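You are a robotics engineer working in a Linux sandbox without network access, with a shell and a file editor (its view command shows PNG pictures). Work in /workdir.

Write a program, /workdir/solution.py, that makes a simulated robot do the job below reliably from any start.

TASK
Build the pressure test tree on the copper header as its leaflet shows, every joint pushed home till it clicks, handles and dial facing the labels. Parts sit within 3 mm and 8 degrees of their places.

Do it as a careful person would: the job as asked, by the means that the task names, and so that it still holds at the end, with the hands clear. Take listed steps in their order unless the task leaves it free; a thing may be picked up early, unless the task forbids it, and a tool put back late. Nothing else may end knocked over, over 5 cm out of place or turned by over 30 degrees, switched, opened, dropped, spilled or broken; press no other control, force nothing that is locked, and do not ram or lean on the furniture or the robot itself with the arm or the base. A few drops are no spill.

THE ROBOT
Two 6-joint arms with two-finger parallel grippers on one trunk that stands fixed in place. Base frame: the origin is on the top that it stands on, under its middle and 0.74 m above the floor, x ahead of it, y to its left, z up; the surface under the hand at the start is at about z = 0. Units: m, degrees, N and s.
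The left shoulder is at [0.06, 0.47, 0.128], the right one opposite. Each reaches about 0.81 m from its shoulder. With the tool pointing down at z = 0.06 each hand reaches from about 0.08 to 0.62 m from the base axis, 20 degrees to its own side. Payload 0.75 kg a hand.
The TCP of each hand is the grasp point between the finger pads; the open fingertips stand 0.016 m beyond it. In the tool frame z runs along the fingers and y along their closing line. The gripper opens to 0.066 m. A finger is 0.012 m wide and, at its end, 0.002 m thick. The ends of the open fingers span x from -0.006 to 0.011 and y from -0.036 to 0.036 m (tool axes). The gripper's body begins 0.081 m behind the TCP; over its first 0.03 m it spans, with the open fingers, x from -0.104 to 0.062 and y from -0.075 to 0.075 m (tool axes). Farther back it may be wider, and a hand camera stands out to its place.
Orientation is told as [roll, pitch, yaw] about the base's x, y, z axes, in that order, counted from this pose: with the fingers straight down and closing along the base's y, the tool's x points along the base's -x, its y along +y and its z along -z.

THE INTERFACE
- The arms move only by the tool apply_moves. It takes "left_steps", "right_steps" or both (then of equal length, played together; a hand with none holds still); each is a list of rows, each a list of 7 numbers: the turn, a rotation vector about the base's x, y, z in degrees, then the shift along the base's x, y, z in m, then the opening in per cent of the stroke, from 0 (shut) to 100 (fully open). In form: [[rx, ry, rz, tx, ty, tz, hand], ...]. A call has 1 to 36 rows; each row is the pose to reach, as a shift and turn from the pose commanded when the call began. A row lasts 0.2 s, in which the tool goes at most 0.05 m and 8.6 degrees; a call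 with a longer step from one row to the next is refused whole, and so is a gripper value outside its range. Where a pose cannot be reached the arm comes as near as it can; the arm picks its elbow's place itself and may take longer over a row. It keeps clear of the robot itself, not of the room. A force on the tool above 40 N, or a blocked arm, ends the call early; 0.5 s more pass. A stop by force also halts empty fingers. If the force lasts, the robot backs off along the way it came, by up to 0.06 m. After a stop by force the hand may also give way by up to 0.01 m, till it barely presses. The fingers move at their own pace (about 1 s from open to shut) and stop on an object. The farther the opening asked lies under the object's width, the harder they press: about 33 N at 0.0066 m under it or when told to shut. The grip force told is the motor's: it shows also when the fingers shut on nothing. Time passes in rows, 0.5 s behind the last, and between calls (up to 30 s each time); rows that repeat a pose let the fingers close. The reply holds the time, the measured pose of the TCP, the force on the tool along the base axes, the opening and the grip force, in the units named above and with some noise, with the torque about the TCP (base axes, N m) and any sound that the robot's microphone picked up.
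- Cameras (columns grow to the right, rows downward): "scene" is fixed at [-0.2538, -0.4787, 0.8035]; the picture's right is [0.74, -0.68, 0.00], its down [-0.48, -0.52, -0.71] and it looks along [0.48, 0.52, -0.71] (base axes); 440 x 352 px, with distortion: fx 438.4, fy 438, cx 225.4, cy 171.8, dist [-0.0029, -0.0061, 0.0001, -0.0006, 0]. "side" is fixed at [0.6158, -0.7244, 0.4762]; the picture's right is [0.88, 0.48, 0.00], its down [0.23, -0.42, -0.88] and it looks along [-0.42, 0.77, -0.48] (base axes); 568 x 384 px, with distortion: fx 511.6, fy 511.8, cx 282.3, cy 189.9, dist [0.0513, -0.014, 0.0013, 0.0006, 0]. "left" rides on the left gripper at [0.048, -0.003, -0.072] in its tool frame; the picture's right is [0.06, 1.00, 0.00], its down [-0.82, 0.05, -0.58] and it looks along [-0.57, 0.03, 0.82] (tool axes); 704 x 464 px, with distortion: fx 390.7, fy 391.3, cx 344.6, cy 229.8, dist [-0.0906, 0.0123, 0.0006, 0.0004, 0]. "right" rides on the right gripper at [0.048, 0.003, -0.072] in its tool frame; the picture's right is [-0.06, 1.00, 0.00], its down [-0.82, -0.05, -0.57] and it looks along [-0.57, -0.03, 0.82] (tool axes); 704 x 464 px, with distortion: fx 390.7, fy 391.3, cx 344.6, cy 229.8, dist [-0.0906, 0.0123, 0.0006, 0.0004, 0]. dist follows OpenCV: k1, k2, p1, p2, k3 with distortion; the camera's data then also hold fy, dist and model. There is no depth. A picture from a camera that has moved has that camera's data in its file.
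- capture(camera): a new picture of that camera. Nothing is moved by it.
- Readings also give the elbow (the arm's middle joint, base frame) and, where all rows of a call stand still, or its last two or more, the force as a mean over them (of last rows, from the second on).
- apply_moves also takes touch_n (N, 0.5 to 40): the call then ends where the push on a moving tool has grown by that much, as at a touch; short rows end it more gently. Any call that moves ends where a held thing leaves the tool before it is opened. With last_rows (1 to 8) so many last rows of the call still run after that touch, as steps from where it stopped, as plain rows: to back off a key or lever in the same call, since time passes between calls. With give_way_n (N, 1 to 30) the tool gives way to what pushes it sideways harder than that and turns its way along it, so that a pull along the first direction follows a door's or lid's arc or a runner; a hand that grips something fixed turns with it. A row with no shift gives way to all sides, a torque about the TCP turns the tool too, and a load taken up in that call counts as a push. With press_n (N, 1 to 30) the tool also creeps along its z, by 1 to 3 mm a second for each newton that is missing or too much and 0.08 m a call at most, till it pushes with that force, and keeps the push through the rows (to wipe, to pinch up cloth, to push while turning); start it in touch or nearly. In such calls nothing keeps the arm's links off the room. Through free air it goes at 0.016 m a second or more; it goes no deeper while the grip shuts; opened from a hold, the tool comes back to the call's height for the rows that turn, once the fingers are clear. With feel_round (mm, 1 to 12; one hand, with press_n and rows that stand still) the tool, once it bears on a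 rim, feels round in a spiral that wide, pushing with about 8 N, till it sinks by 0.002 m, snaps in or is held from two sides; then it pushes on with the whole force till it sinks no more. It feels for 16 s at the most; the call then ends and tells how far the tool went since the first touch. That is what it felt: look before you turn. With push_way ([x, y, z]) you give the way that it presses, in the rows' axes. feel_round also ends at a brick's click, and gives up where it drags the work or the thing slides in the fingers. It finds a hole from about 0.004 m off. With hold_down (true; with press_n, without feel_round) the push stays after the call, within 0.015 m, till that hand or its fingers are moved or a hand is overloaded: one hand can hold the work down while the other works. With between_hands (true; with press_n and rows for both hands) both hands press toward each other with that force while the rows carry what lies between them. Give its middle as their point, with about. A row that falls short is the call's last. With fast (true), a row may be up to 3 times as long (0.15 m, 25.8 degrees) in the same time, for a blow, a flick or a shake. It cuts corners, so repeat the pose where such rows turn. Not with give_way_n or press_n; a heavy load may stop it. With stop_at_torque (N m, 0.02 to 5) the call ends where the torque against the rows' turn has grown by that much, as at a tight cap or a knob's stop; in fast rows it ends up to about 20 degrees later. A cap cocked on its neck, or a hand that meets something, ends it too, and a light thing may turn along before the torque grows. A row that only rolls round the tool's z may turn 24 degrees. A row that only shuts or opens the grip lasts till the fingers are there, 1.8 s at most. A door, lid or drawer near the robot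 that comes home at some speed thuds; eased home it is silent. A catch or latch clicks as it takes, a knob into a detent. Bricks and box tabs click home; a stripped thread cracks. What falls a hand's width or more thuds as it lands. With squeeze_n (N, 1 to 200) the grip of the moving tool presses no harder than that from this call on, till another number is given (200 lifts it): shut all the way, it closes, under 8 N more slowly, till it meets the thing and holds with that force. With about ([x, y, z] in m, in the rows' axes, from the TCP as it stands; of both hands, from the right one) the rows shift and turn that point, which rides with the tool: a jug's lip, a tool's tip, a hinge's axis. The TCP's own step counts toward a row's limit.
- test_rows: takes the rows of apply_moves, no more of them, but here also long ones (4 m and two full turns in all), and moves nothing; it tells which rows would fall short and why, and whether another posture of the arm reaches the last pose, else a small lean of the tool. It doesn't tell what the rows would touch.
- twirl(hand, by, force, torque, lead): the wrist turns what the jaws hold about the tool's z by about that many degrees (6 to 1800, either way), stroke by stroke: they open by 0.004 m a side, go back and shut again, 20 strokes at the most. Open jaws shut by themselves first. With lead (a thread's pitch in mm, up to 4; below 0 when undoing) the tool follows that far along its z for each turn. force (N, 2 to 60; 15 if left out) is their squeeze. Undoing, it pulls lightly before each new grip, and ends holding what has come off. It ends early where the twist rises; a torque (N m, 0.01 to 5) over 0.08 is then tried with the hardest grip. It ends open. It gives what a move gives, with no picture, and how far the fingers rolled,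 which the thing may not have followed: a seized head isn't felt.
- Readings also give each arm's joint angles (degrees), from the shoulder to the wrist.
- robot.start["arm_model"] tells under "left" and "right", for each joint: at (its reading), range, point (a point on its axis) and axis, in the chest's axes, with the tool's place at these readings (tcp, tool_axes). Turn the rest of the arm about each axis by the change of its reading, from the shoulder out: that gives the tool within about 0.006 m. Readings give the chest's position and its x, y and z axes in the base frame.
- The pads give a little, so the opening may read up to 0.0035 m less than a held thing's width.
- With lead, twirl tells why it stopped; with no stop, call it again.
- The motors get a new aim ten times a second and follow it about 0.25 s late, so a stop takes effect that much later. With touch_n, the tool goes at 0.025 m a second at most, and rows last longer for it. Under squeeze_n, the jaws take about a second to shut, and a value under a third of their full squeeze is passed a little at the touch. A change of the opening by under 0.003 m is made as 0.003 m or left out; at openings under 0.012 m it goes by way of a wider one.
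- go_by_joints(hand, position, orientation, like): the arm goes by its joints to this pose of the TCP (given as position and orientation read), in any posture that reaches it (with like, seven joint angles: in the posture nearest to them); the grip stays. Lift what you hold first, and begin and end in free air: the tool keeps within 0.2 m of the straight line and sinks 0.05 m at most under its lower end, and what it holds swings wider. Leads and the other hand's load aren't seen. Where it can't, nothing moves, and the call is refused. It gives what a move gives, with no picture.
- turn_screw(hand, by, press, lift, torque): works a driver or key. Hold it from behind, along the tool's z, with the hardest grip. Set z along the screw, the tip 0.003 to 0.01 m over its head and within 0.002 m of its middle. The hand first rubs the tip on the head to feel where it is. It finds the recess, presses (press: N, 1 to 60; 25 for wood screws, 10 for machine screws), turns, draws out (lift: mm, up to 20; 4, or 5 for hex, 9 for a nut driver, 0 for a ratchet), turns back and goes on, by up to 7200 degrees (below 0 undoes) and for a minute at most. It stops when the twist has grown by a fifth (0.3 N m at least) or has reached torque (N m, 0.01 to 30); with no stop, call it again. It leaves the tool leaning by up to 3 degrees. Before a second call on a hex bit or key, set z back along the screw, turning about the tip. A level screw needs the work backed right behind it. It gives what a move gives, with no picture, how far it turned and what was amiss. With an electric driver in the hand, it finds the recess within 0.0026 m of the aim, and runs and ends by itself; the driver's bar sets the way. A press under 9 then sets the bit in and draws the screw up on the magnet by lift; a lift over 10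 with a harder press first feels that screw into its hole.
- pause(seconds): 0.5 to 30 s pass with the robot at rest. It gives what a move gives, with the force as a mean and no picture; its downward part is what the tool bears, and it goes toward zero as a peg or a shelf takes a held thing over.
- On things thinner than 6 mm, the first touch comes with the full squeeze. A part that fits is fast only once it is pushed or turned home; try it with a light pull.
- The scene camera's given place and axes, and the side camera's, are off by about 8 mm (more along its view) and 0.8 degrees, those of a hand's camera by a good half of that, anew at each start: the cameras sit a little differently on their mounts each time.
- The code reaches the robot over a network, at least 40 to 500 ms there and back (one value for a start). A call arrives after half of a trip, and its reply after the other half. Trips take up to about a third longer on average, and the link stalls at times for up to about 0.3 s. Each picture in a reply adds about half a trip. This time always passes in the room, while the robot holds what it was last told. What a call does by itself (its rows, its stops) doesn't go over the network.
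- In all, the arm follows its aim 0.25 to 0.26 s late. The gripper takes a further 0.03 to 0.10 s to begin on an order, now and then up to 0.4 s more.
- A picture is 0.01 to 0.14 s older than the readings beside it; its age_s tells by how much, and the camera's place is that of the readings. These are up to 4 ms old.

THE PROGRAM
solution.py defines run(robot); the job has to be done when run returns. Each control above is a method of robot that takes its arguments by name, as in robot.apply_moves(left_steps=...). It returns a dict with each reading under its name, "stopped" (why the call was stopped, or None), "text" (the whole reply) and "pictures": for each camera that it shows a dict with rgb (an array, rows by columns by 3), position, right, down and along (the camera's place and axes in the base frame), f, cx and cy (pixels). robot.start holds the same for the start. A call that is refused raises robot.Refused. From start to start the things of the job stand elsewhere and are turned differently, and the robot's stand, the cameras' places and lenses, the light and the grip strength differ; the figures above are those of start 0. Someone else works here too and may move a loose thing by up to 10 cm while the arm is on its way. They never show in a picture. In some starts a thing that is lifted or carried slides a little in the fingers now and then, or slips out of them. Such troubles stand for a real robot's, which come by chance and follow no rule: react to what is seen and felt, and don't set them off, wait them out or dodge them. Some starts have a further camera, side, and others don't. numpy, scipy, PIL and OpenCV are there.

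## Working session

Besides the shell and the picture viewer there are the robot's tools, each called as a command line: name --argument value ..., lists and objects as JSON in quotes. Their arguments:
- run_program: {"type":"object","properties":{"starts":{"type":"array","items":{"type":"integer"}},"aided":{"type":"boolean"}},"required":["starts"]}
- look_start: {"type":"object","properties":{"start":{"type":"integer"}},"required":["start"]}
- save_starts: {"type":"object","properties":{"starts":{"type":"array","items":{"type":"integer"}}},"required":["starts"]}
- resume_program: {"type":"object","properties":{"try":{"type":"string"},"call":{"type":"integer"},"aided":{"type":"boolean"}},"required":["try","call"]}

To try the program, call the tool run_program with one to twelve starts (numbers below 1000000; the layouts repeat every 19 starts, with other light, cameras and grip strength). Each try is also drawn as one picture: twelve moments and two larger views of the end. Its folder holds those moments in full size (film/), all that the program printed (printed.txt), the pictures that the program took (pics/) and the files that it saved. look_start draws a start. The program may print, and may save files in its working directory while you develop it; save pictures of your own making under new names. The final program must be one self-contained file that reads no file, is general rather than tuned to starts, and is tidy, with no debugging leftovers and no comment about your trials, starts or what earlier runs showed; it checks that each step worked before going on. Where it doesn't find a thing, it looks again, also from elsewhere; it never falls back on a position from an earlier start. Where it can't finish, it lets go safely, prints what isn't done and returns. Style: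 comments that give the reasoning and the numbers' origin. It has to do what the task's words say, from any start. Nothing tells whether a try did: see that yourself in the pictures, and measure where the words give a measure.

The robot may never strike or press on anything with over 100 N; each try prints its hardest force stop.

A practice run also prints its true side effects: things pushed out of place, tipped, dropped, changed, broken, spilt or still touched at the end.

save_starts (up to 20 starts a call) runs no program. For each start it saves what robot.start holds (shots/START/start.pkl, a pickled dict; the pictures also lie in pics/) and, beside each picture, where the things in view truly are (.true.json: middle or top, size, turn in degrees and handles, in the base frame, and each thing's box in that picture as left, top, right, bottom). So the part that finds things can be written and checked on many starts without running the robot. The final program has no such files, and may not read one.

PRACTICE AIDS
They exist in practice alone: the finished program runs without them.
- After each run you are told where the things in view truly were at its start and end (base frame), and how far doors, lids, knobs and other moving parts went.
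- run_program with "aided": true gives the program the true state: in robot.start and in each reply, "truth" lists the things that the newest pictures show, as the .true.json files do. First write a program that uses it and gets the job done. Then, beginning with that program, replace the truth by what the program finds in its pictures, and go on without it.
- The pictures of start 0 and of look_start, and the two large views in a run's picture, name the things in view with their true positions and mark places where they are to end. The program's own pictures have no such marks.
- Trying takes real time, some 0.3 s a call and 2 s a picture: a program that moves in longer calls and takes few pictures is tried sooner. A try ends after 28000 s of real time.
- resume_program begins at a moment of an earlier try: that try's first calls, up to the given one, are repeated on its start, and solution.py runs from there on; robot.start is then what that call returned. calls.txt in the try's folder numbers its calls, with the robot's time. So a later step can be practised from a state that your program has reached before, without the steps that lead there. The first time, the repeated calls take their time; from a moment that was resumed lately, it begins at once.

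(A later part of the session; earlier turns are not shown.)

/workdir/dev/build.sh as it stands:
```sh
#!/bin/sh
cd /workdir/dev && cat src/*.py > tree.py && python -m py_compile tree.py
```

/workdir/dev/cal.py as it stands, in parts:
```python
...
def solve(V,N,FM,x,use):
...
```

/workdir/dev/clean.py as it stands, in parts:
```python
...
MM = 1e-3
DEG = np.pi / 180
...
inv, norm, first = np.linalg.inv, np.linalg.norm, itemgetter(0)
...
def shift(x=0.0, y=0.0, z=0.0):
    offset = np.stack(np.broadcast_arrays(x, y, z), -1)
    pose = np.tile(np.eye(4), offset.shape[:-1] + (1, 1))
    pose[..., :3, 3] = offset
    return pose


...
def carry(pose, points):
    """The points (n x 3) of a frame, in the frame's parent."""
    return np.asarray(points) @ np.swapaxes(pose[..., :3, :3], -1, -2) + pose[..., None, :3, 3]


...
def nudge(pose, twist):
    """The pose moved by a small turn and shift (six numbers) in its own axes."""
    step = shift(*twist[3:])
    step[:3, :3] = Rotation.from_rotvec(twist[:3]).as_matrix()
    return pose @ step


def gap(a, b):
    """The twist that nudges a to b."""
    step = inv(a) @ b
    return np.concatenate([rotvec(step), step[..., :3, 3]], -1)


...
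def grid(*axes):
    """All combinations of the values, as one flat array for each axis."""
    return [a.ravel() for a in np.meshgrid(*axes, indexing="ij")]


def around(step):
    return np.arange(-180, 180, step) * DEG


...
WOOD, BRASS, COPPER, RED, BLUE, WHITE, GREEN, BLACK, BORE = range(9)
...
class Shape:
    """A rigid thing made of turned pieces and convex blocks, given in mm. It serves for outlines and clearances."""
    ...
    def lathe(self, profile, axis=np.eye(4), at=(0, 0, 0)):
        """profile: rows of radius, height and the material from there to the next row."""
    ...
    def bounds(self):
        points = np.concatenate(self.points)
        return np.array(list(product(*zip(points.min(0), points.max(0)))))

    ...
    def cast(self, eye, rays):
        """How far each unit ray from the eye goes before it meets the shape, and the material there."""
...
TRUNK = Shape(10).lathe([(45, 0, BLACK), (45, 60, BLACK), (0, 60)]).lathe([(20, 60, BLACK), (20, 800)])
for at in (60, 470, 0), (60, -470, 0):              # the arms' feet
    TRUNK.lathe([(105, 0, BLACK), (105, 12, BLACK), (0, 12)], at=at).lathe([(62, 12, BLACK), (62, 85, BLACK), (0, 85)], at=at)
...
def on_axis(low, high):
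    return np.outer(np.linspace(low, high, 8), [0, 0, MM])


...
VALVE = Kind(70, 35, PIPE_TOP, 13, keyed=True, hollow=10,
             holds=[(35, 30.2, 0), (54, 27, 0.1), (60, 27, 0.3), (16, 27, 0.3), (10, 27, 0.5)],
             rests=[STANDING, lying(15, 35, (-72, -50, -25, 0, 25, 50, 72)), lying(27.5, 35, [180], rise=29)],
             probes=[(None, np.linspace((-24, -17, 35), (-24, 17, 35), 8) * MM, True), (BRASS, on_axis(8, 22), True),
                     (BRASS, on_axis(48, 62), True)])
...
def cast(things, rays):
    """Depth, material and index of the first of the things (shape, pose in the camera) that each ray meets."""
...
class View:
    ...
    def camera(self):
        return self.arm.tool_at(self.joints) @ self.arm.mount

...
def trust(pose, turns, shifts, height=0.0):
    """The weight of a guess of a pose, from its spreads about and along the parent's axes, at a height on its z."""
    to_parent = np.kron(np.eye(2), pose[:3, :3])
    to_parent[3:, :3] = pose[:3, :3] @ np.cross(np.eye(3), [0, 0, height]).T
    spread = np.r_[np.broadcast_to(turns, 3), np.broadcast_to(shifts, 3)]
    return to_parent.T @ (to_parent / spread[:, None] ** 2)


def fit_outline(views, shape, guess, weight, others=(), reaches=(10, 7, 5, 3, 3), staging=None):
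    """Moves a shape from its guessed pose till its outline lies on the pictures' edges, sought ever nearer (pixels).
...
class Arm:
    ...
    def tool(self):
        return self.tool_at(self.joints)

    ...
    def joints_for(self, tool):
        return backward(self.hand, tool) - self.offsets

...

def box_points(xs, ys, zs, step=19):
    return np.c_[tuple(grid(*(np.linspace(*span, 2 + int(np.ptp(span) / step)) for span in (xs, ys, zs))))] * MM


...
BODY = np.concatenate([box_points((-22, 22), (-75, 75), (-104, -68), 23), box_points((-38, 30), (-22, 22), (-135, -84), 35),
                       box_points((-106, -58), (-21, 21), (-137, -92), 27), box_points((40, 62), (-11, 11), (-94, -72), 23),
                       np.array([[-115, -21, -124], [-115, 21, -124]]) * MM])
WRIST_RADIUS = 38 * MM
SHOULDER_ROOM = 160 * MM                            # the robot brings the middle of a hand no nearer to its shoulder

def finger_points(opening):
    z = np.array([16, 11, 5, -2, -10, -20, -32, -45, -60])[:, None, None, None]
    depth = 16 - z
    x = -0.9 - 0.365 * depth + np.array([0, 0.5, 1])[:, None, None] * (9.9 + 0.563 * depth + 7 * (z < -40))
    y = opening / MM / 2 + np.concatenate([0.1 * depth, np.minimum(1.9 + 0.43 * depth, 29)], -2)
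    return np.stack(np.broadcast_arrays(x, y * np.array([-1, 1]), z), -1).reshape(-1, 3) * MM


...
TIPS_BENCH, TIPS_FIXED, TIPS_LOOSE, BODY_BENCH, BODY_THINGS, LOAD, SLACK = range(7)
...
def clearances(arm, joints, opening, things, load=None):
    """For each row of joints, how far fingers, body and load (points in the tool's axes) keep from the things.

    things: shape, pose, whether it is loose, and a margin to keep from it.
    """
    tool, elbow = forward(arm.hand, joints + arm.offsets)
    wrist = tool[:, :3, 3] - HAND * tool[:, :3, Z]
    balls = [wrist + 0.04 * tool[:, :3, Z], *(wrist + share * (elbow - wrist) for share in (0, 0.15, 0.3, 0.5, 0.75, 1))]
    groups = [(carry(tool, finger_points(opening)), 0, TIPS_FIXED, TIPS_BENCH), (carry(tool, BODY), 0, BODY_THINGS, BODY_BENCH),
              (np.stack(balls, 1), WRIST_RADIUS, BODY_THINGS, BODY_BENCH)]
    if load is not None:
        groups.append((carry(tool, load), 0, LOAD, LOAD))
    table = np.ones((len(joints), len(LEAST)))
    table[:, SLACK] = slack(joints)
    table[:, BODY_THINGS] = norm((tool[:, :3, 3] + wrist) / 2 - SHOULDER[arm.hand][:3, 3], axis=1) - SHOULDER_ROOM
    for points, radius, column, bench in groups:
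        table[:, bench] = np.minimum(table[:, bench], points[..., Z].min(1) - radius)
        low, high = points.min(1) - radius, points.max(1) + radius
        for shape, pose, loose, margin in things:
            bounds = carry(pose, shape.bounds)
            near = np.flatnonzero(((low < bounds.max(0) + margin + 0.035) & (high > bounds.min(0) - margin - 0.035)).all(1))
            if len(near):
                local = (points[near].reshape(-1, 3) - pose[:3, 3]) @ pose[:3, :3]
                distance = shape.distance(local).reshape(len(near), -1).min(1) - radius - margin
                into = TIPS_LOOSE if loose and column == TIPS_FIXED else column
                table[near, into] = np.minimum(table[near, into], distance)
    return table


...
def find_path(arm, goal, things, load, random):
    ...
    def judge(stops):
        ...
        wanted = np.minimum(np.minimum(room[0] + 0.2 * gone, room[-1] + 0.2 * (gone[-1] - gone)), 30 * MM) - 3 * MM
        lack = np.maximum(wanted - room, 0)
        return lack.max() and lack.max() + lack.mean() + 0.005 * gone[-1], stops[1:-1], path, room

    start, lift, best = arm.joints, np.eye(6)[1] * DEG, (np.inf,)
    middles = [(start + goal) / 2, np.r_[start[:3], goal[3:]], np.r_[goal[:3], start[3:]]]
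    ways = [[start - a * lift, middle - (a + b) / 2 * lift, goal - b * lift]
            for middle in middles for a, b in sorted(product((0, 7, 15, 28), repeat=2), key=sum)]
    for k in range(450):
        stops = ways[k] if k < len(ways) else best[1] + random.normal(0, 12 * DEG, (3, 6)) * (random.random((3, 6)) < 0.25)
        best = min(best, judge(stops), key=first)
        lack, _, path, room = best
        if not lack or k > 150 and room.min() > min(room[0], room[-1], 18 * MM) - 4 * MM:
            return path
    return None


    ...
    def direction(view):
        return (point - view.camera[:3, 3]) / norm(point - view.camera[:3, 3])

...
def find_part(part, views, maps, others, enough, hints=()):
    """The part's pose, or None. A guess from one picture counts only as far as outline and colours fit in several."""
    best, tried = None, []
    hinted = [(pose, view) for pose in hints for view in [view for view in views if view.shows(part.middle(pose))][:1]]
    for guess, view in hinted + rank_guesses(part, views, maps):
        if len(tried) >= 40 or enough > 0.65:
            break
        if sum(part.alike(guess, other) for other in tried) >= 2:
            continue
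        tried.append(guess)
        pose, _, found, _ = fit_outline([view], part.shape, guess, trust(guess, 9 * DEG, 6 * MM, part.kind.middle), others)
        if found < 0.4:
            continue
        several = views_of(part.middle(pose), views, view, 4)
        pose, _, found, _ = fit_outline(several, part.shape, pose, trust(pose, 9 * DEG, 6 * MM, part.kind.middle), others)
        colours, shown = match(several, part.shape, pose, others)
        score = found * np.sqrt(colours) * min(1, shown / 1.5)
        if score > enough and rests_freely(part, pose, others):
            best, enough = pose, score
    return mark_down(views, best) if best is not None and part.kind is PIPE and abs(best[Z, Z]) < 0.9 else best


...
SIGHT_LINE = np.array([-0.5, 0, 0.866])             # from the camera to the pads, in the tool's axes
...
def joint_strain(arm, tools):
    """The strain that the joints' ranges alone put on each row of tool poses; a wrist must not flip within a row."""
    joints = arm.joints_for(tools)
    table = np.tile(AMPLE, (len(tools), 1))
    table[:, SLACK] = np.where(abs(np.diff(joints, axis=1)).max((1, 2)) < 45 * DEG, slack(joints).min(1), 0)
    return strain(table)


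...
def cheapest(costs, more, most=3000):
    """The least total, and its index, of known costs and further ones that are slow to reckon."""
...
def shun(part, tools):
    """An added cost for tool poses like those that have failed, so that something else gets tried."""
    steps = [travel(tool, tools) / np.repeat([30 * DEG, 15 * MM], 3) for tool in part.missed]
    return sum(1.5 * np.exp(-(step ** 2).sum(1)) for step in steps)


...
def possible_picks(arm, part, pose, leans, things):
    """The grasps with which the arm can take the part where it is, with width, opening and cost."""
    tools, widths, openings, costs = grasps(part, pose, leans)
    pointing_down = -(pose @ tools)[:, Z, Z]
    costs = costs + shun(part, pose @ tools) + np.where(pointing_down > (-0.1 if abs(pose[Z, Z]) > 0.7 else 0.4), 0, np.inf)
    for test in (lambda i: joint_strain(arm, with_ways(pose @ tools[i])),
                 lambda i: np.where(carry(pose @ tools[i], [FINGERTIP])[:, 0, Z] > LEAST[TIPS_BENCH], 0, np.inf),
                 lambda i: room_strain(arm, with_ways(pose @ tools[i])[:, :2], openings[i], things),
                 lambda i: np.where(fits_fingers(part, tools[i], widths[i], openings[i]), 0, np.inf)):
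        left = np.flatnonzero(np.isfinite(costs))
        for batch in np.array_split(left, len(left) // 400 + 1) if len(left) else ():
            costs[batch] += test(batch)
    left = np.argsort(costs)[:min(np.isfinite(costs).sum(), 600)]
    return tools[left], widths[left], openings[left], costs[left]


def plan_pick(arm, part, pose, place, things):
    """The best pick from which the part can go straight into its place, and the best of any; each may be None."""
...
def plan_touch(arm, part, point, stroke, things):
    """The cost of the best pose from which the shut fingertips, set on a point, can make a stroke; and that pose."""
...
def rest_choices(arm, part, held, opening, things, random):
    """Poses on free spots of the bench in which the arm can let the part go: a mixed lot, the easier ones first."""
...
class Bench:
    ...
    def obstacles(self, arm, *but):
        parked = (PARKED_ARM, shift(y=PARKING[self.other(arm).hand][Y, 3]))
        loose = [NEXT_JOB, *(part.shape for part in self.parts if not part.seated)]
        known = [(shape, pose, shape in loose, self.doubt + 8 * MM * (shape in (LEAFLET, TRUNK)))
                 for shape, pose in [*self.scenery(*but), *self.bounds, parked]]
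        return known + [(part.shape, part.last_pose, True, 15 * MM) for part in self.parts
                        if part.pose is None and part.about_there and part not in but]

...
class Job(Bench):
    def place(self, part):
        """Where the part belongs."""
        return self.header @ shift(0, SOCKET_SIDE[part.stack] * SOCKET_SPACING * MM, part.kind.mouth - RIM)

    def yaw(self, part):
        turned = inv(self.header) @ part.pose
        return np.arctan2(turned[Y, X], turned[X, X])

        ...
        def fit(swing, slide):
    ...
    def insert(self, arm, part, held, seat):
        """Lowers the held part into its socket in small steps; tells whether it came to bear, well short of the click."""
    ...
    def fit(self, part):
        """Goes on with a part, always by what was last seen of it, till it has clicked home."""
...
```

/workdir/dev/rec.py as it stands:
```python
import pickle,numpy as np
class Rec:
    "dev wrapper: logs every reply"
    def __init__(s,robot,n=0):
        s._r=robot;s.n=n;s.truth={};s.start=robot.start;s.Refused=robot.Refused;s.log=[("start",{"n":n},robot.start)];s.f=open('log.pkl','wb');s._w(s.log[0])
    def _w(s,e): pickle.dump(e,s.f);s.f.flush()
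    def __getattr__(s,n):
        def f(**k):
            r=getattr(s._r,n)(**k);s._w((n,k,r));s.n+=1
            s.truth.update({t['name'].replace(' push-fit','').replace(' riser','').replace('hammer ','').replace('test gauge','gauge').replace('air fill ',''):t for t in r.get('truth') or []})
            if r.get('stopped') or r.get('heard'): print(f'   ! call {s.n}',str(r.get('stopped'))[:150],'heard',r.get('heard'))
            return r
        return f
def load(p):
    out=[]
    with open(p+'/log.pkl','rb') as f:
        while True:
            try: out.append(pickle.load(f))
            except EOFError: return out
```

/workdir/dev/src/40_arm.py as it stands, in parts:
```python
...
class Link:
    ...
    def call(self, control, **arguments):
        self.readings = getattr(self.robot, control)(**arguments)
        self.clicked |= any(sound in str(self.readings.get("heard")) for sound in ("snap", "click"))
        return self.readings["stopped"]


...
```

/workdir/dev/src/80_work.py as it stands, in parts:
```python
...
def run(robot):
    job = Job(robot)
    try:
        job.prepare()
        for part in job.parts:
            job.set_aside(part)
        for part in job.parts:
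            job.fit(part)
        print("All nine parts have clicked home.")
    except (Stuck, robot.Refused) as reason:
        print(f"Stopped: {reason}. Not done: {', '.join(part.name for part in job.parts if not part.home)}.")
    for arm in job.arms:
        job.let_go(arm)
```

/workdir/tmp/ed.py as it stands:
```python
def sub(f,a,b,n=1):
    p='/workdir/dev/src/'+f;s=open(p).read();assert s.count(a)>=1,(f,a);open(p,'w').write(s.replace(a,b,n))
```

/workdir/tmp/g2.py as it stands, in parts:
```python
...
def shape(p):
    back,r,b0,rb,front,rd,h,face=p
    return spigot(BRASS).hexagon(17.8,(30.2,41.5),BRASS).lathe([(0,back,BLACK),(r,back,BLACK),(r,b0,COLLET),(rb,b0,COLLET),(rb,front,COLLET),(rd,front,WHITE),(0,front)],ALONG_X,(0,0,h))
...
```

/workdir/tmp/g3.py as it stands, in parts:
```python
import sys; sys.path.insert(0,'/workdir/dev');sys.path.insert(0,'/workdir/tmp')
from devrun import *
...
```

```bash
cd /workdir; cp -r dev/src tmp/src_ctx8_start; grep -n '' dev/src/*.py | awk -F: '{f=$1; n=$2; $1="";$2=""; l=substr($0,3); if (length(l)>120) print f":"n}' | while IFS=: read f n; do l=$(sed -n ${n}p $f); case "$l" in *"note("*|*"# DEV") ;; *) echo "$f:$n:$l";; esac; done; cat dev/devrun.py; python -m pyflakes --version
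```

```text
dev/src/20_shapes.py:174:    TRUNK.lathe([(105, 0, BLACK), (105, 12, BLACK), (0, 12)], at=at).lathe([(62, 12, BLACK), (62, 85, BLACK), (0, 85)], at=at)
dev/src/20_shapes.py:181:    return Shape().lathe([(6, 0, colour), (7.95, 0, colour), (7.95, 21.2, BORE), (7.95, 22.8, colour), (7.95, 72, colour),
dev/src/25_parts.py:56:                probes=[(BLACK, on_axis(55, 77), True), (COPPER, on_axis(4, 46), True), (COPPER, on_axis(85, 94), True)])
dev/src/25_parts.py:88:        return near & (abs(a[..., :3, Z] @ b[:3, Z]) > 0.85) & ((a[..., :3, X] @ b[:3, X] > 0.7) | (not self.kind.keyed))
dev/src/30_vision.py:233:            pose = nudge(pose, np.linalg.solve(known + weight, slopes.T @ (counts * misses) - weight @ gap(guess, pose)))
dev/src/40_arm.py:121:        """Runs along closely spaced joint values, in rows of at most pace (m) and 6 degrees; tells whether it arrived."""
dev/src/40_arm.py:196:BODY = np.concatenate([box_points((-22, 22), (-75, 75), (-104, -68), 23), box_points((-38, 30), (-22, 22), (-135, -84), 35),
dev/src/40_arm.py:197:                       box_points((-106, -58), (-21, 21), (-137, -92), 27), box_points((40, 62), (-11, 11), (-94, -72), 23),
dev/src/40_arm.py:229:    balls = [wrist + 0.04 * tool[:, :3, Z], *(wrist + share * (elbow - wrist) for share in (0, 0.15, 0.3, 0.5, 0.75, 1))]
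dev/src/40_arm.py:230:    groups = [(carry(tool, finger_points(opening)), 0, TIPS_FIXED, TIPS_BENCH), (carry(tool, BODY), 0, BODY_THINGS, BODY_BENCH),
dev/src/40_arm.py:242:            near = np.flatnonzero(((low < bounds.max(0) + margin + 0.035) & (high > bounds.min(0) - margin - 0.035)).all(1))
dev/src/40_arm.py:266:        path = np.concatenate([np.linspace(a, b, 2 + int(abs(b - a).max() / (1.5 * DEG))) for a, b in zip(stops, stops[1:])])
dev/src/40_arm.py:281:        stops = ways[k] if k < len(ways) else best[1] + random.normal(0, 12 * DEG, (3, 6)) * (random.random((3, 6)) < 0.25)
dev/src/50_calibrate.py:71:            beliefs += [offsets / (2.5 * DEG), gap(inv(arm.seen_mount), inv(arm.mount)) / np.repeat([0.25 * DEG, 0.5 * MM], 3)]
dev/src/60_search.py:90:            found += [(scores[i], shift(*(seeds[seed[i]] - key[yaw[i]])) @ turned[yaw[i]]) for i in np.argsort(-scores)[:300]]
dev/src/60_search.py:133:        apart = [min(norm(direction(view) - direction(other)) for other in chosen) - 2 * norm(point - view.camera[:3, 3])
dev/src/60_search.py:177:        pose, _, found, _ = fit_outline([view], part.shape, guess, trust(guess, 9 * DEG, 6 * MM, part.kind.middle), others)
dev/src/60_search.py:181:        pose, _, found, _ = fit_outline(several, part.shape, pose, trust(pose, 9 * DEG, 6 * MM, part.kind.middle), others)
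dev/src/65_plan.py:21:        heading, lean, flip, depth, spare = grid(headings[0] if headings else down + around(15), np.multiply(leans, DEG),
dev/src/65_plan.py:26:        dislike = (dislike + 0.6 * ((13 * MM - depth) / (8 * MM)) ** 2 + 0.9 * (spare < 10 * MM) + 0.3 * np.cos(lean) ** 2
dev/src/65_plan.py:108:    costs = costs + shun(part, pose @ tools) + np.where(pointing_down > (-0.1 if abs(pose[Z, Z]) > 0.7 else 0.4), 0, np.inf)
dev/src/65_plan.py:179:    costs = (lean / (25 * DEG)) ** 2 + 0.1 * abs(arm.joints_for(tools)[:, 5]) + shun(part, tools) + joint_strain(arm, ways)
dev/src/70_job.py:8:# The bench ends at stud walls. The left one can be as near as the left arm's foot allows, and is 0.63 m from the header.
dev/src/80_work.py:6:# The right end of a valve meets its pipe's seal 13 mm over its place and clicks from 6 mm; the other end just slides on.
dev/src/80_work.py:126:                if part.pose is not None and part.kind is VALVE and last is not None and part.pose[:3, Z] @ last[:3, Z] < 0:
dev/src/80_work.py:205:        """The best pick that leads straight to the socket, and the best of any: when it is the part's turn, or early."""
dev/src/80_work.py:209:        picks = [plan_pick(arm, part, pose, self.place(part), self.obstacles(arm, part, *built) + stacks) for arm in self.arms]
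dev/src/80_work.py:222:        return min(((*plan_touch(arm, part, point, stroke, self.obstacles(arm, part)), arm) for arm in self.arms), key=first)
dev/src/80_work.py:228:        spots[:, Z] -= [part.shape.cast(carry(inv(part.pose), [spot])[0], -part.pose[Z:Z + 1, :3])[0][0] for spot in spots]
dev/src/80_work.py:310:        """Lowers the held part into its socket in small steps; tells whether it came to bear, well short of the click."""
dev/src/80_work.py:338:        for pose in rest_choices(arm, part, held, opening, self.obstacles(arm, part), self.random)[:40] if arm.holding else ():
"dev helpers: logging wrapper and replay"
import sys,pickle,time,numpy as np
from rec import Rec,load
import tree
from tree import *
np.set_printoptions(precision=2,suppress=True,linewidth=170)
def short(n): return n.replace(' push-fit','').replace(' riser','').replace('hammer ','').replace('test gauge','gauge').replace('air fill ','').replace('pressure test tree ','')
def dump(job,views,name='state.pkl'):
    pickle.dump(dict(arms=[(a.offsets,a.mount,a.seen_mount,a.told_mount) for a in job.arms],header=job.header,fixtures={k:v[1] for k,v in job.fixtures.items()},parts=[(p.pose,p.seated,p.home) for p in job.parts],n=len(views)),open(name,'wb'))
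def _fmt(w):
    if isinstance(w,np.ndarray) and w.shape==(6,) and abs(w).max()<3.2: w=w/np.repeat([DEG,MM],3)
    if isinstance(w,np.ndarray): return '['+' '.join(f'{x:.1f}' for x in w.ravel())+']'
    return f'{w:.2f}' if isinstance(w,(float,np.floating)) else str(w)
def note(*w): print(*map(_fmt,w),flush=True)
tree.note=note
class Still:
    def __init__(s,start): s.start=start
def restore(job,run):
    st=pickle.load(open(f'/workdir/runs/{run}/state.pkl','rb'))
    for a,v in zip(job.arms,st['arms']): a.offsets,a.mount,a.seen_mount,a.told_mount=v
    job.header=st['header'];job.fixtures['header']=(HEADER,job.header);job.doubt=0
    return st
def offline(run,limit=None):
    L=load('/workdir/runs/'+run);job=Job(Still(L[0][2]));st=restore(job,run);views=[];last=L[0][2]
    for n,k,r in L[1:]:
        if 'left_position' in r: last=r
        if n=='capture' and k['camera'] in HANDS and len(views)<(limit or st['n']+2):
            a=job.arms[HANDS.index(k['camera'])];p=r['pictures'][a.hand]
            views.append(View(a,p,backward(a.hand,camera_pose(p)@inv(a.told_mount)),last[a.hand+'_opening']));views[-1].rgb=p['rgb']
    for a,v in zip(job.arms,views[:2]): a.blind=cv2.dilate(v.hidden([]).astype('u1'),np.ones((15,15),'u1'))>0
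    return job,views[2:],{short(t['name']):t for t in L[0][2].get('truth',[])}
def draw(view,things,ks=None,S=1,im=None):
    import cv2
    im=cv2.resize(view.rgb[:,:,::-1].copy(),None,fx=S,fy=S,interpolation=cv2.INTER_CUBIC) if im is None else im;S=S*view.rgb.shape[1]/view.lens.size[0]
    for k in range(len(things)) if ks is None else ks:
        P,uv,n,m=view.outline(view.staged([things[k]]+things[:k]+things[k+1:]))
        if not len(P): continue
        off,sc=view.edge_offsets(uv,n,m,3)
        for u,o,c in zip(uv,off,sc): cv2.circle(im,tuple(np.round(((u+.5)*S-.5)*16).astype(int)),12,(0,255,0) if c>0 and abs(o)<1.5 else (255,0,255),-1,cv2.LINE_AA,4)
    return im
# ---- checkpoints for resume_program
_G={id(v):k for k,v in vars(tree).items() if isinstance(v,(Shape,Kind))}
class _P(pickle.Pickler):
    def persistent_id(s,o): return _G.get(id(o)) or ('robot' if isinstance(o,Rec) else None)
def checkpoint(job,tag):
    n=job.link.robot.n;_P(open(f'ck_{n}.pkl','wb')).dump(job);print(f'== {tag}: call {n} t={job.link.readings["time_s"]:.0f} cpu={time.process_time():.0f}',flush=True)
def fresh(job):
    for p,q in zip(job.parts,parts_in_order()):
        p.shape,p.probes=q.shape,q.probes
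        for k,v in vars(q).items(): p.__dict__.setdefault(k,v)
def resume(robot,run,n):
    r=Rec(robot,n)
    class U(pickle.Unpickler):
        def persistent_load(s,k): return r if k=='robot' else getattr(tree,k)
    job=U(open(f'/workdir/runs/{run}/ck_{n}.pkl','rb')).load()
    if 'left_position' in robot.start: job.link.readings=robot.start
    fresh(job)
    return job
def true_now(job,name):
    t=job.link.robot.truth.get(name);return t and (t['centre'],t['yaw'],t['tilt'])
def devloop(robot,frm=None,upto=9):
    for m in ('bring','twist','press','search','drag','square_up'):
        def w(f,m=m):
            def g(s,part,*a):
                checkpoint(s,f'{m} {part.name}');f(s,part,*a);print('   truth',true_now(s,part.name),'seated',part.seated,'home',part.home)
            return g
        setattr(Job,m,w(getattr(Job,m)))
    if frm: job=resume(robot,*frm)
    else: job=Job(Rec(robot))
    try:
        if not frm: job.prepare();checkpoint(job,'prepared');print('header',job.header[:2,3]/MM,'missing',[p.name for p in job.parts if p.pose is None])
        if not any(p.home for p in job.parts):
            for p in job.parts: job.set_aside(p)
        for p in job.parts[:upto]: job.fit(p)
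        for p in job.parts[:upto]:
            if p.kind.keyed: print('   yaw',p.name,round(job.yaw(p)/DEG,1),'true',true_now(job,p.name)[1]+90)
    except Stuck as e: print('STUCK',e)
    for a in job.arms: job.let_go(a)
    checkpoint(job,'end');print('home',[p.home for p in job.parts])
# ---- offline work on a checkpoint and the pictures taken after it
def at(run,n,frm=None,to=10**6,close=False):
    class U(pickle.Unpickler):
        def persistent_load(s,k): return None if k=='robot' else getattr(tree,k)
    job=U(open(f'/workdir/runs/{run}/ck_{n}.pkl','rb')).load();views=[];last=None;truth={};fresh(job)
    L=load('/workdir/runs/'+run);n0=L[0][1].get('n',0)
    for i,(name,k,r) in enumerate(L):
        if i+n0>to: break
        if 'left_position' in r: last=r
        truth.update({short(t['name']):t for t in r.get('truth') or []})
        if name=='capture' and i+n0>(n if frm is None else frm) and k['camera'] in HANDS:
            a=job.arms[HANDS.index(k['camera'])];p=r['pictures'][a.hand]
            views.append(View(a,p,backward(a.hand,camera_pose(p)@inv(a.told_mount)),last[a.hand+"_opening"],close));views[-1].rgb=p["rgb"];views[-1].call=i+n0
    return job,views,truth
def quiet(robot,*a,**k):
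    "full log to log.txt, short summary to stdout"
    import contextlib,re,traceback
    with open('log.txt','w') as f,contextlib.redirect_stdout(f):
        try: devloop(robot,*a,**k)
        except Exception: traceback.print_exc(file=f)
    s=open('log.txt').read()
    c=lambda w:len(re.findall(w,s))
    print(' '.join(f'{n}:{c(w)}' for n,w in dict(bring='== bring',search='== search',laid='\nlaid',drag='== drag',twist='== twist',press='== press',felt='felt',rev='reversed',slip='left the tool',nopush='pushed False',touched='touched').items() if c(w)))
    for l in s.split('\n'):
        if re.search('STUCK|THINK|blocked|limit at|Traceback|Error|missing ..[a-z]|out of reach|was not seen',l): print(l.strip()[:110])
    print(s.strip().split('\n')[-1].count('True'),'home; yaws',re.findall(r'   yaw \S+ ?[a-z]* (\S+) true (\S+)',s))
python3.13: No module named pyflakes
```

```bash
cd /workdir; cat > tmp/e_tidy.py <<'EOF'
import sys; sys.path.insert(0,'/workdir/tmp')
from ed import sub
f='20_shapes.py'
sub(f,'''    TRUNK.lathe([(105, 0, BLACK), (105, 12, BLACK), (0, 12)], at=at).lathe([(62, 12, BLACK), (62, 85, BLACK), (0, 85)], at=at)
''','''    TRUNK.lathe([(105, 0, BLACK), (105, 12, BLACK), (0, 12)], at=foot)
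    TRUNK.lathe([(62, 12, BLACK), (62, 85, BLACK), (0, 85)], at=foot)
''')
sub(f,'for at in (60, 470, 0), (60, -470, 0):              # the arms\' feet','for foot in (60, 470, 0), (60, -470, 0):            # the arms stand on these')
sub(f,'''    return Shape().lathe([(6, 0, colour), (7.95, 0, colour), (7.95, 21.2, BORE), (7.95, 22.8, colour), (7.95, 72, colour),
                          (6, 72, colour), (6, 0)])''','''    return Shape().lathe([(6, 0, colour), (7.95, 0, colour), (7.95, 21.2, BORE), (7.95, 22.8, colour),
                          (7.95, 72, colour), (6, 72, colour), (6, 0)])''')
f='25_parts.py'
sub(f,'''probes=[(BLACK, on_axis(55, 77), True), (COPPER, on_axis(4, 46), True), (COPPER, on_axis(85, 94), True)])''','''probes=[(BLACK, on_axis(55, 77), True), (COPPER, on_axis(4, 46), True),
                        (COPPER, on_axis(85, 94), True)])''')
sub(f,'''        return near & (abs(a[..., :3, Z] @ b[:3, Z]) > 0.85) & ((a[..., :3, X] @ b[:3, X] > 0.7) | (not self.kind.keyed))''','''        facing = (a[..., :3, X] @ b[:3, X] > 0.7) | (not self.kind.keyed)
        return near & facing & (abs(a[..., :3, Z] @ b[:3, Z]) > 0.85)''')
f='30_vision.py'
sub(f,'''            pose = nudge(pose, np.linalg.solve(known + weight, slopes.T @ (counts * misses) - weight @ gap(guess, pose)))''','''            drive = slopes.T @ (counts * misses) - weight @ gap(guess, pose)
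            pose = nudge(pose, np.linalg.solve(known + weight, drive))''')
f='40_arm.py'
sub(f,'''"""Runs along closely spaced joint values, in rows of at most pace (m) and 6 degrees; tells whether it arrived."""''','''"""Runs along closely spaced joints, in rows of at most pace (m) and 6 degrees; tells whether it arrived."""''')
sub(f,'''BODY = np.concatenate([box_points((-22, 22), (-75, 75), (-104, -68), 23), box_points((-38, 30), (-22, 22), (-135, -84), 35),
                       box_points((-106, -58), (-21, 21), (-137, -92), 27), box_points((40, 62), (-11, 11), (-94, -72), 23),
''','''BODY = np.concatenate([box_points((-22, 22), (-75, 75), (-104, -68), 23),
                       box_points((-38, 30), (-22, 22), (-135, -84), 35),
                       box_points((-106, -58), (-21, 21), (-137, -92), 27),
                       box_points((40, 62), (-11, 11), (-94, -72), 23),
''')
sub(f,'def box_points(xs, ys, zs, step=19):','def box_points(xs, ys, zs, step):')
sub(f,'''    balls = [wrist + 0.04 * tool[:, :3, Z], *(wrist + share * (elbow - wrist) for share in (0, 0.15, 0.3, 0.5, 0.75, 1))]
    groups = [(carry(tool, finger_points(opening)), 0, TIPS_FIXED, TIPS_BENCH), (carry(tool, BODY), 0, BODY_THINGS, BODY_BENCH),
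              (np.stack(balls, 1), WRIST_RADIUS, BODY_THINGS, BODY_BENCH)]''','''    forearm = [wrist + share * (elbow - wrist) for share in (0, 0.15, 0.3, 0.5, 0.75, 1)]
    groups = [(carry(tool, finger_points(opening)), 0, TIPS_FIXED, TIPS_BENCH),
              (carry(tool, BODY), 0, BODY_THINGS, BODY_BENCH),
              (np.stack([wrist + 40 * MM * tool[:, :3, Z], *forearm], 1), WRIST_RADIUS, BODY_THINGS, BODY_BENCH)]''')
sub(f,'''            bounds = carry(pose, shape.bounds)
            near = np.flatnonzero(((low < bounds.max(0) + margin + 0.035) & (high > bounds.min(0) - margin - 0.035)).all(1))''','''            bounds, reach = carry(pose, shape.bounds), margin + 35 * MM     # from farther off, a thing has no say
            near = np.flatnonzero(((low < bounds.max(0) + reach) & (high > bounds.min(0) - reach)).all(1))''')
sub(f,'''        path = np.concatenate([np.linspace(a, b, 2 + int(abs(b - a).max() / (1.5 * DEG))) for a, b in zip(stops, stops[1:])])''','''        path = np.concatenate([np.linspace(a, b, 2 + int(abs(b - a).max() / (1.5 * DEG)))
                               for a, b in zip(stops, stops[1:])])''')
sub(f,'''    for k in range(450):
        stops = ways[k] if k < len(ways) else best[1] + random.normal(0, 12 * DEG, (3, 6)) * (random.random((3, 6)) < 0.25)
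        best = min(best, judge(stops), key=first)''','''    for k in range(450):
        bend = random.normal(0, 12 * DEG, (3, 6)) * (random.random((3, 6)) < 0.25)
        best = min(best, judge(ways[k] if k < len(ways) else best[1] + bend), key=first)''')
sub(f,'SHOULDER_ROOM = 160 * MM','SHOULDER_ROOM = 168 * MM')
f='50_calibrate.py'
sub(f,'''            beliefs += [offsets / (2.5 * DEG), gap(inv(arm.seen_mount), inv(arm.mount)) / np.repeat([0.25 * DEG, 0.5 * MM], 3)]''','''            beliefs += [offsets / (2.5 * DEG),
                        gap(inv(arm.seen_mount), inv(arm.mount)) / np.repeat([0.25 * DEG, 0.5 * MM], 3)]''')
f='60_search.py'
sub(f,'''            found += [(scores[i], shift(*(seeds[seed[i]] - key[yaw[i]])) @ turned[yaw[i]]) for i in np.argsort(-scores)[:300]]''','''            found += [(scores[i], shift(*(seeds[seed[i]] - key[yaw[i]])) @ turned[yaw[i]])
                      for i in np.argsort(-scores)[:300]]''')
sub(f,'''        apart = [min(norm(direction(view) - direction(other)) for other in chosen) - 2 * norm(point - view.camera[:3, 3])
                 for view in showing]''','''        apart = [min(norm(direction(view) - direction(other)) for other in chosen)
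                 - 2 * norm(point - view.camera[:3, 3]) for view in showing]''')
sub(f,'''    best, tried = None, []
    hinted =''','''    def fit(some, start):
        return fit_outline(some, part.shape, start, trust(start, 9 * DEG, 6 * MM, part.kind.middle), others)

    best, tried = None, []
    hinted =''')
sub(f,'''fit_outline([view], part.shape, guess, trust(guess, 9 * DEG, 6 * MM, part.kind.middle), others)''','fit([view], guess)')
sub(f,'''fit_outline(several, part.shape, pose, trust(pose, 9 * DEG, 6 * MM, part.kind.middle), others)''','fit(several, pose)')
f='65_plan.py'
sub(f,'''        heading, lean, flip, depth, spare = grid(headings[0] if headings else down + around(15), np.multiply(leans, DEG),
                                                 (0, 1), np.array([5, 9, 13]) * MM, np.array([8, 15]) * MM)''','''        headings = headings[0] if headings else down + around(15)
        heading, lean, flip, depth, spare = grid(headings, np.multiply(leans, DEG), (0, 1),
                                                 np.array([5, 9, 13]) * MM, np.array([8, 15]) * MM)''')
sub(f,'''        dislike = (dislike + 0.6 * ((13 * MM - depth) / (8 * MM)) ** 2 + 0.9 * (spare < 10 * MM) + 0.3 * np.cos(lean) ** 2
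                   + 0.6 * (tool[:, Z, :3] @ SIGHT_LINE) ** 4)''','''        dislike = (dislike + 0.6 * ((13 * MM - depth) / (8 * MM)) ** 2 + 0.9 * (spare < 10 * MM)
                   + 0.3 * np.cos(lean) ** 2 + 0.6 * (tool[:, Z, :3] @ SIGHT_LINE) ** 4)''')
sub(f,'''    pointing_down = -(pose @ tools)[:, Z, Z]
    costs = costs + shun(part, pose @ tools) + np.where(pointing_down > (-0.1 if abs(pose[Z, Z]) > 0.7 else 0.4), 0, np.inf)''','''    from_above = -(pose @ tools)[:, Z, Z] > (-0.1 if abs(pose[Z, Z]) > 0.7 else 0.4)    # level will do if it stands
    costs = costs + shun(part, pose @ tools) + np.where(from_above, 0, np.inf)''')
sub(f,'''    costs = (lean / (25 * DEG)) ** 2 + 0.1 * abs(arm.joints_for(tools)[:, 5]) + shun(part, tools) + joint_strain(arm, ways)
    cost, k = cheapest(costs, lambda k''','''    costs = (lean / (25 * DEG)) ** 2 + 0.1 * abs(arm.joints_for(tools)[:, 5]) + shun(part, tools)
    cost, k = cheapest(costs + joint_strain(arm, ways), lambda k''')
f='70_job.py'
sub(f,'# The bench ends at stud walls. The left one can be as near as the left arm\'s foot allows, and is 0.63 m from the header.','# The bench ends at stud walls. The left one is 0.63 m from the header, and no nearer than the left arm\'s foot allows.')
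f='80_work.py'
sub(f,'# The right end of a valve meets its pipe\'s seal 13 mm over its place and clicks from 6 mm; the other end just slides on.','# A valve\'s proper end meets the seal 13 mm over its place and clicks from 6 mm; its other end just slides on.')
sub(f,'''                if part.pose is not None and part.kind is VALVE and last is not None and part.pose[:3, Z] @ last[:3, Z] < 0:
                    part.pose = part.pose @ VALVE.end_for_end
''','''                if part.kind is VALVE and part.pose is not None and last is not None:
                    if part.pose[:3, Z] @ last[:3, Z] < 0:      # its ends look alike: they are told as before
                        part.pose = part.pose @ VALVE.end_for_end
''')
sub(f,'"""The best pick that leads straight to the socket, and the best of any: when it is the part\'s turn, or early."""','"""The best pick that leads straight to the socket, and the best of any: in the part\'s turn, or early."""')
sub(f,'''        picks = [plan_pick(arm, part, pose, self.place(part), self.obstacles(arm, part, *built) + stacks) for arm in self.arms]''','''        picks = [plan_pick(arm, part, pose, self.place(part), self.obstacles(arm, part, *built) + stacks)
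                 for arm in self.arms]''')
sub(f,'''        return min(((*plan_touch(arm, part, point, stroke, self.obstacles(arm, part)), arm) for arm in self.arms), key=first)''','''        plans = [(*plan_touch(arm, part, point, stroke, self.obstacles(arm, part)), arm) for arm in self.arms]
        return min(plans, key=first)''')
sub(f,'''        spots[:, Z] -= [part.shape.cast(carry(inv(part.pose), [spot])[0], -part.pose[Z:Z + 1, :3])[0][0] for spot in spots]''','''        spots[:, Z] -= [part.shape.cast(spot, -part.pose[Z:Z + 1, :3])[0][0] for spot in carry(inv(part.pose), spots)]''')
sub(f,'"""Lowers the held part into its socket in small steps; tells whether it came to bear, well short of the click."""','"""Lowers the held part into its socket in small steps, short of the click; tells whether it came to bear."""')
sub(f,'''        for pose in rest_choices(arm, part, held, opening, self.obstacles(arm, part), self.random)[:40] if arm.holding else ():
''','''        poses = rest_choices(arm, part, held, opening, self.obstacles(arm, part), self.random) if arm.holding else []
        for pose in poses[:40]:
''')
EOF
python tmp/e_tidy.py && sh dev/build.sh && python dev/final.py && awk 'length>120{print FILENAME":"FNR": "$0}' dev/clean.py; wc dev/clean.py
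python - <<'EOF'
import ast,collections,re
s=open('/workdir/dev/clean.py').read();t=ast.parse(s)
defs=collections.Counter();uses=collections.Counter()
for n in ast.walk(t):
    if isinstance(n,(ast.FunctionDef,ast.ClassDef)): defs[n.name]+=1
    elif isinstance(n,ast.Name): (defs if isinstance(n.ctx,ast.Store) else uses)[n.id]+=1
    elif isinstance(n,ast.Attribute): (defs if isinstance(n.ctx,ast.Store) else uses)[n.attr]+=1
    elif isinstance(n,ast.arg): defs[n.arg]+=1
    elif isinstance(n,ast.alias): defs[n.asname or n.name]+=1
print([k for k in defs if not uses[k]])
# unused locals per function
for fn in ast.walk(t):
    if isinstance(fn,ast.FunctionDef):
        st={n.id for n in ast.walk(fn) if isinstance(n,ast.Name) and isinstance(n.ctx,ast.Store)}|{a.arg for a in fn.args.args}
        ld={n.id for n in ast.walk(fn) if isinstance(n,ast.Name) and isinstance(n.ctx,ast.Load)}
        u=st-ld-{'_','self'}
        if u: print(fn.name,u)
EOF
```

```text
  2113  14368 112318 dev/clean.py
['run', '__init__', '_']
```

```bash
cd /workdir; cat > tmp/e2.py <<'EOF'
import sys; sys.path.insert(0,'/workdir/tmp')
from ed import sub
sub('40_arm.py','''        self.readings = getattr(self.robot, control)(**arguments)
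''','''        """Tells why the call was stopped or refused, if it was."""
        try:
            self.readings = getattr(self.robot, control)(**arguments)
        except self.robot.Refused as reason:
            return f"refused: {reason}"
''')
sub('80_work.py','''    except (Stuck, robot.Refused) as reason:
''','''    except Exception as reason:                     # whatever has ended the job, the hands still let go and leave
''')
EOF
python tmp/e2.py; cat dev/rec.py; grep -l Refused runs/*/log.txt runs/*/printed.txt 2>/dev/null | head; sh dev/build.sh && python dev/final.py solution.py; tail -20 solution.py; grep -n -i "trial\|start [0-9]\|earlier\|run [0-9]" solution.py
```

```text
import pickle,numpy as np
class Rec:
    "dev wrapper: logs every reply"
    def __init__(s,robot,n=0):
        s._r=robot;s.n=n;s.truth={};s.start=robot.start;s.Refused=robot.Refused;s.log=[("start",{"n":n},robot.start)];s.f=open('log.pkl','wb');s._w(s.log[0])
    def _w(s,e): pickle.dump(e,s.f);s.f.flush()
    def __getattr__(s,n):
        def f(**k):
            r=getattr(s._r,n)(**k);s._w((n,k,r));s.n+=1
            s.truth.update({t['name'].replace(' push-fit','').replace(' riser','').replace('hammer ','').replace('test gauge','gauge').replace('air fill ',''):t for t in r.get('truth') or []})
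            if r.get('stopped') or r.get('heard'): print(f'   ! call {s.n}',str(r.get('stopped'))[:150],'heard',r.get('heard'))
            return r
        return f
def load(p):
    out=[]
    with open(p+'/log.pkl','rb') as f:
        while True:
            try: out.append(pickle.load(f))
            except EOFError: return out
runs/003_start1/printed.txt
runs/013_start0/printed.txt
        """Lowers whatever the hand still holds till it touches, lets it go and parks."""
        if arm.holding:
            arm.ramp(np.r_[0, 0, 0, 0, 0, -arm.tool[Z, 3]], touch_n=8)
            self.back_off(arm, min(arm.opening + 12 * MM, STROKE), arm.tool)
        self.park(arm)


def run(robot):
    job = Job(robot)
    try:
        job.prepare()
        for part in job.parts:
            job.set_aside(part)
        for part in job.parts:
            job.fit(part)
        print("All nine parts have clicked home.")
    except Exception as reason:                     # whatever has ended the job, the hands still let go and leave
        print(f"Stopped: {reason}. Not done: {', '.join(part.name for part in job.parts if not part.home)}.")
    for arm in job.arms:
        job.let_go(arm)
```

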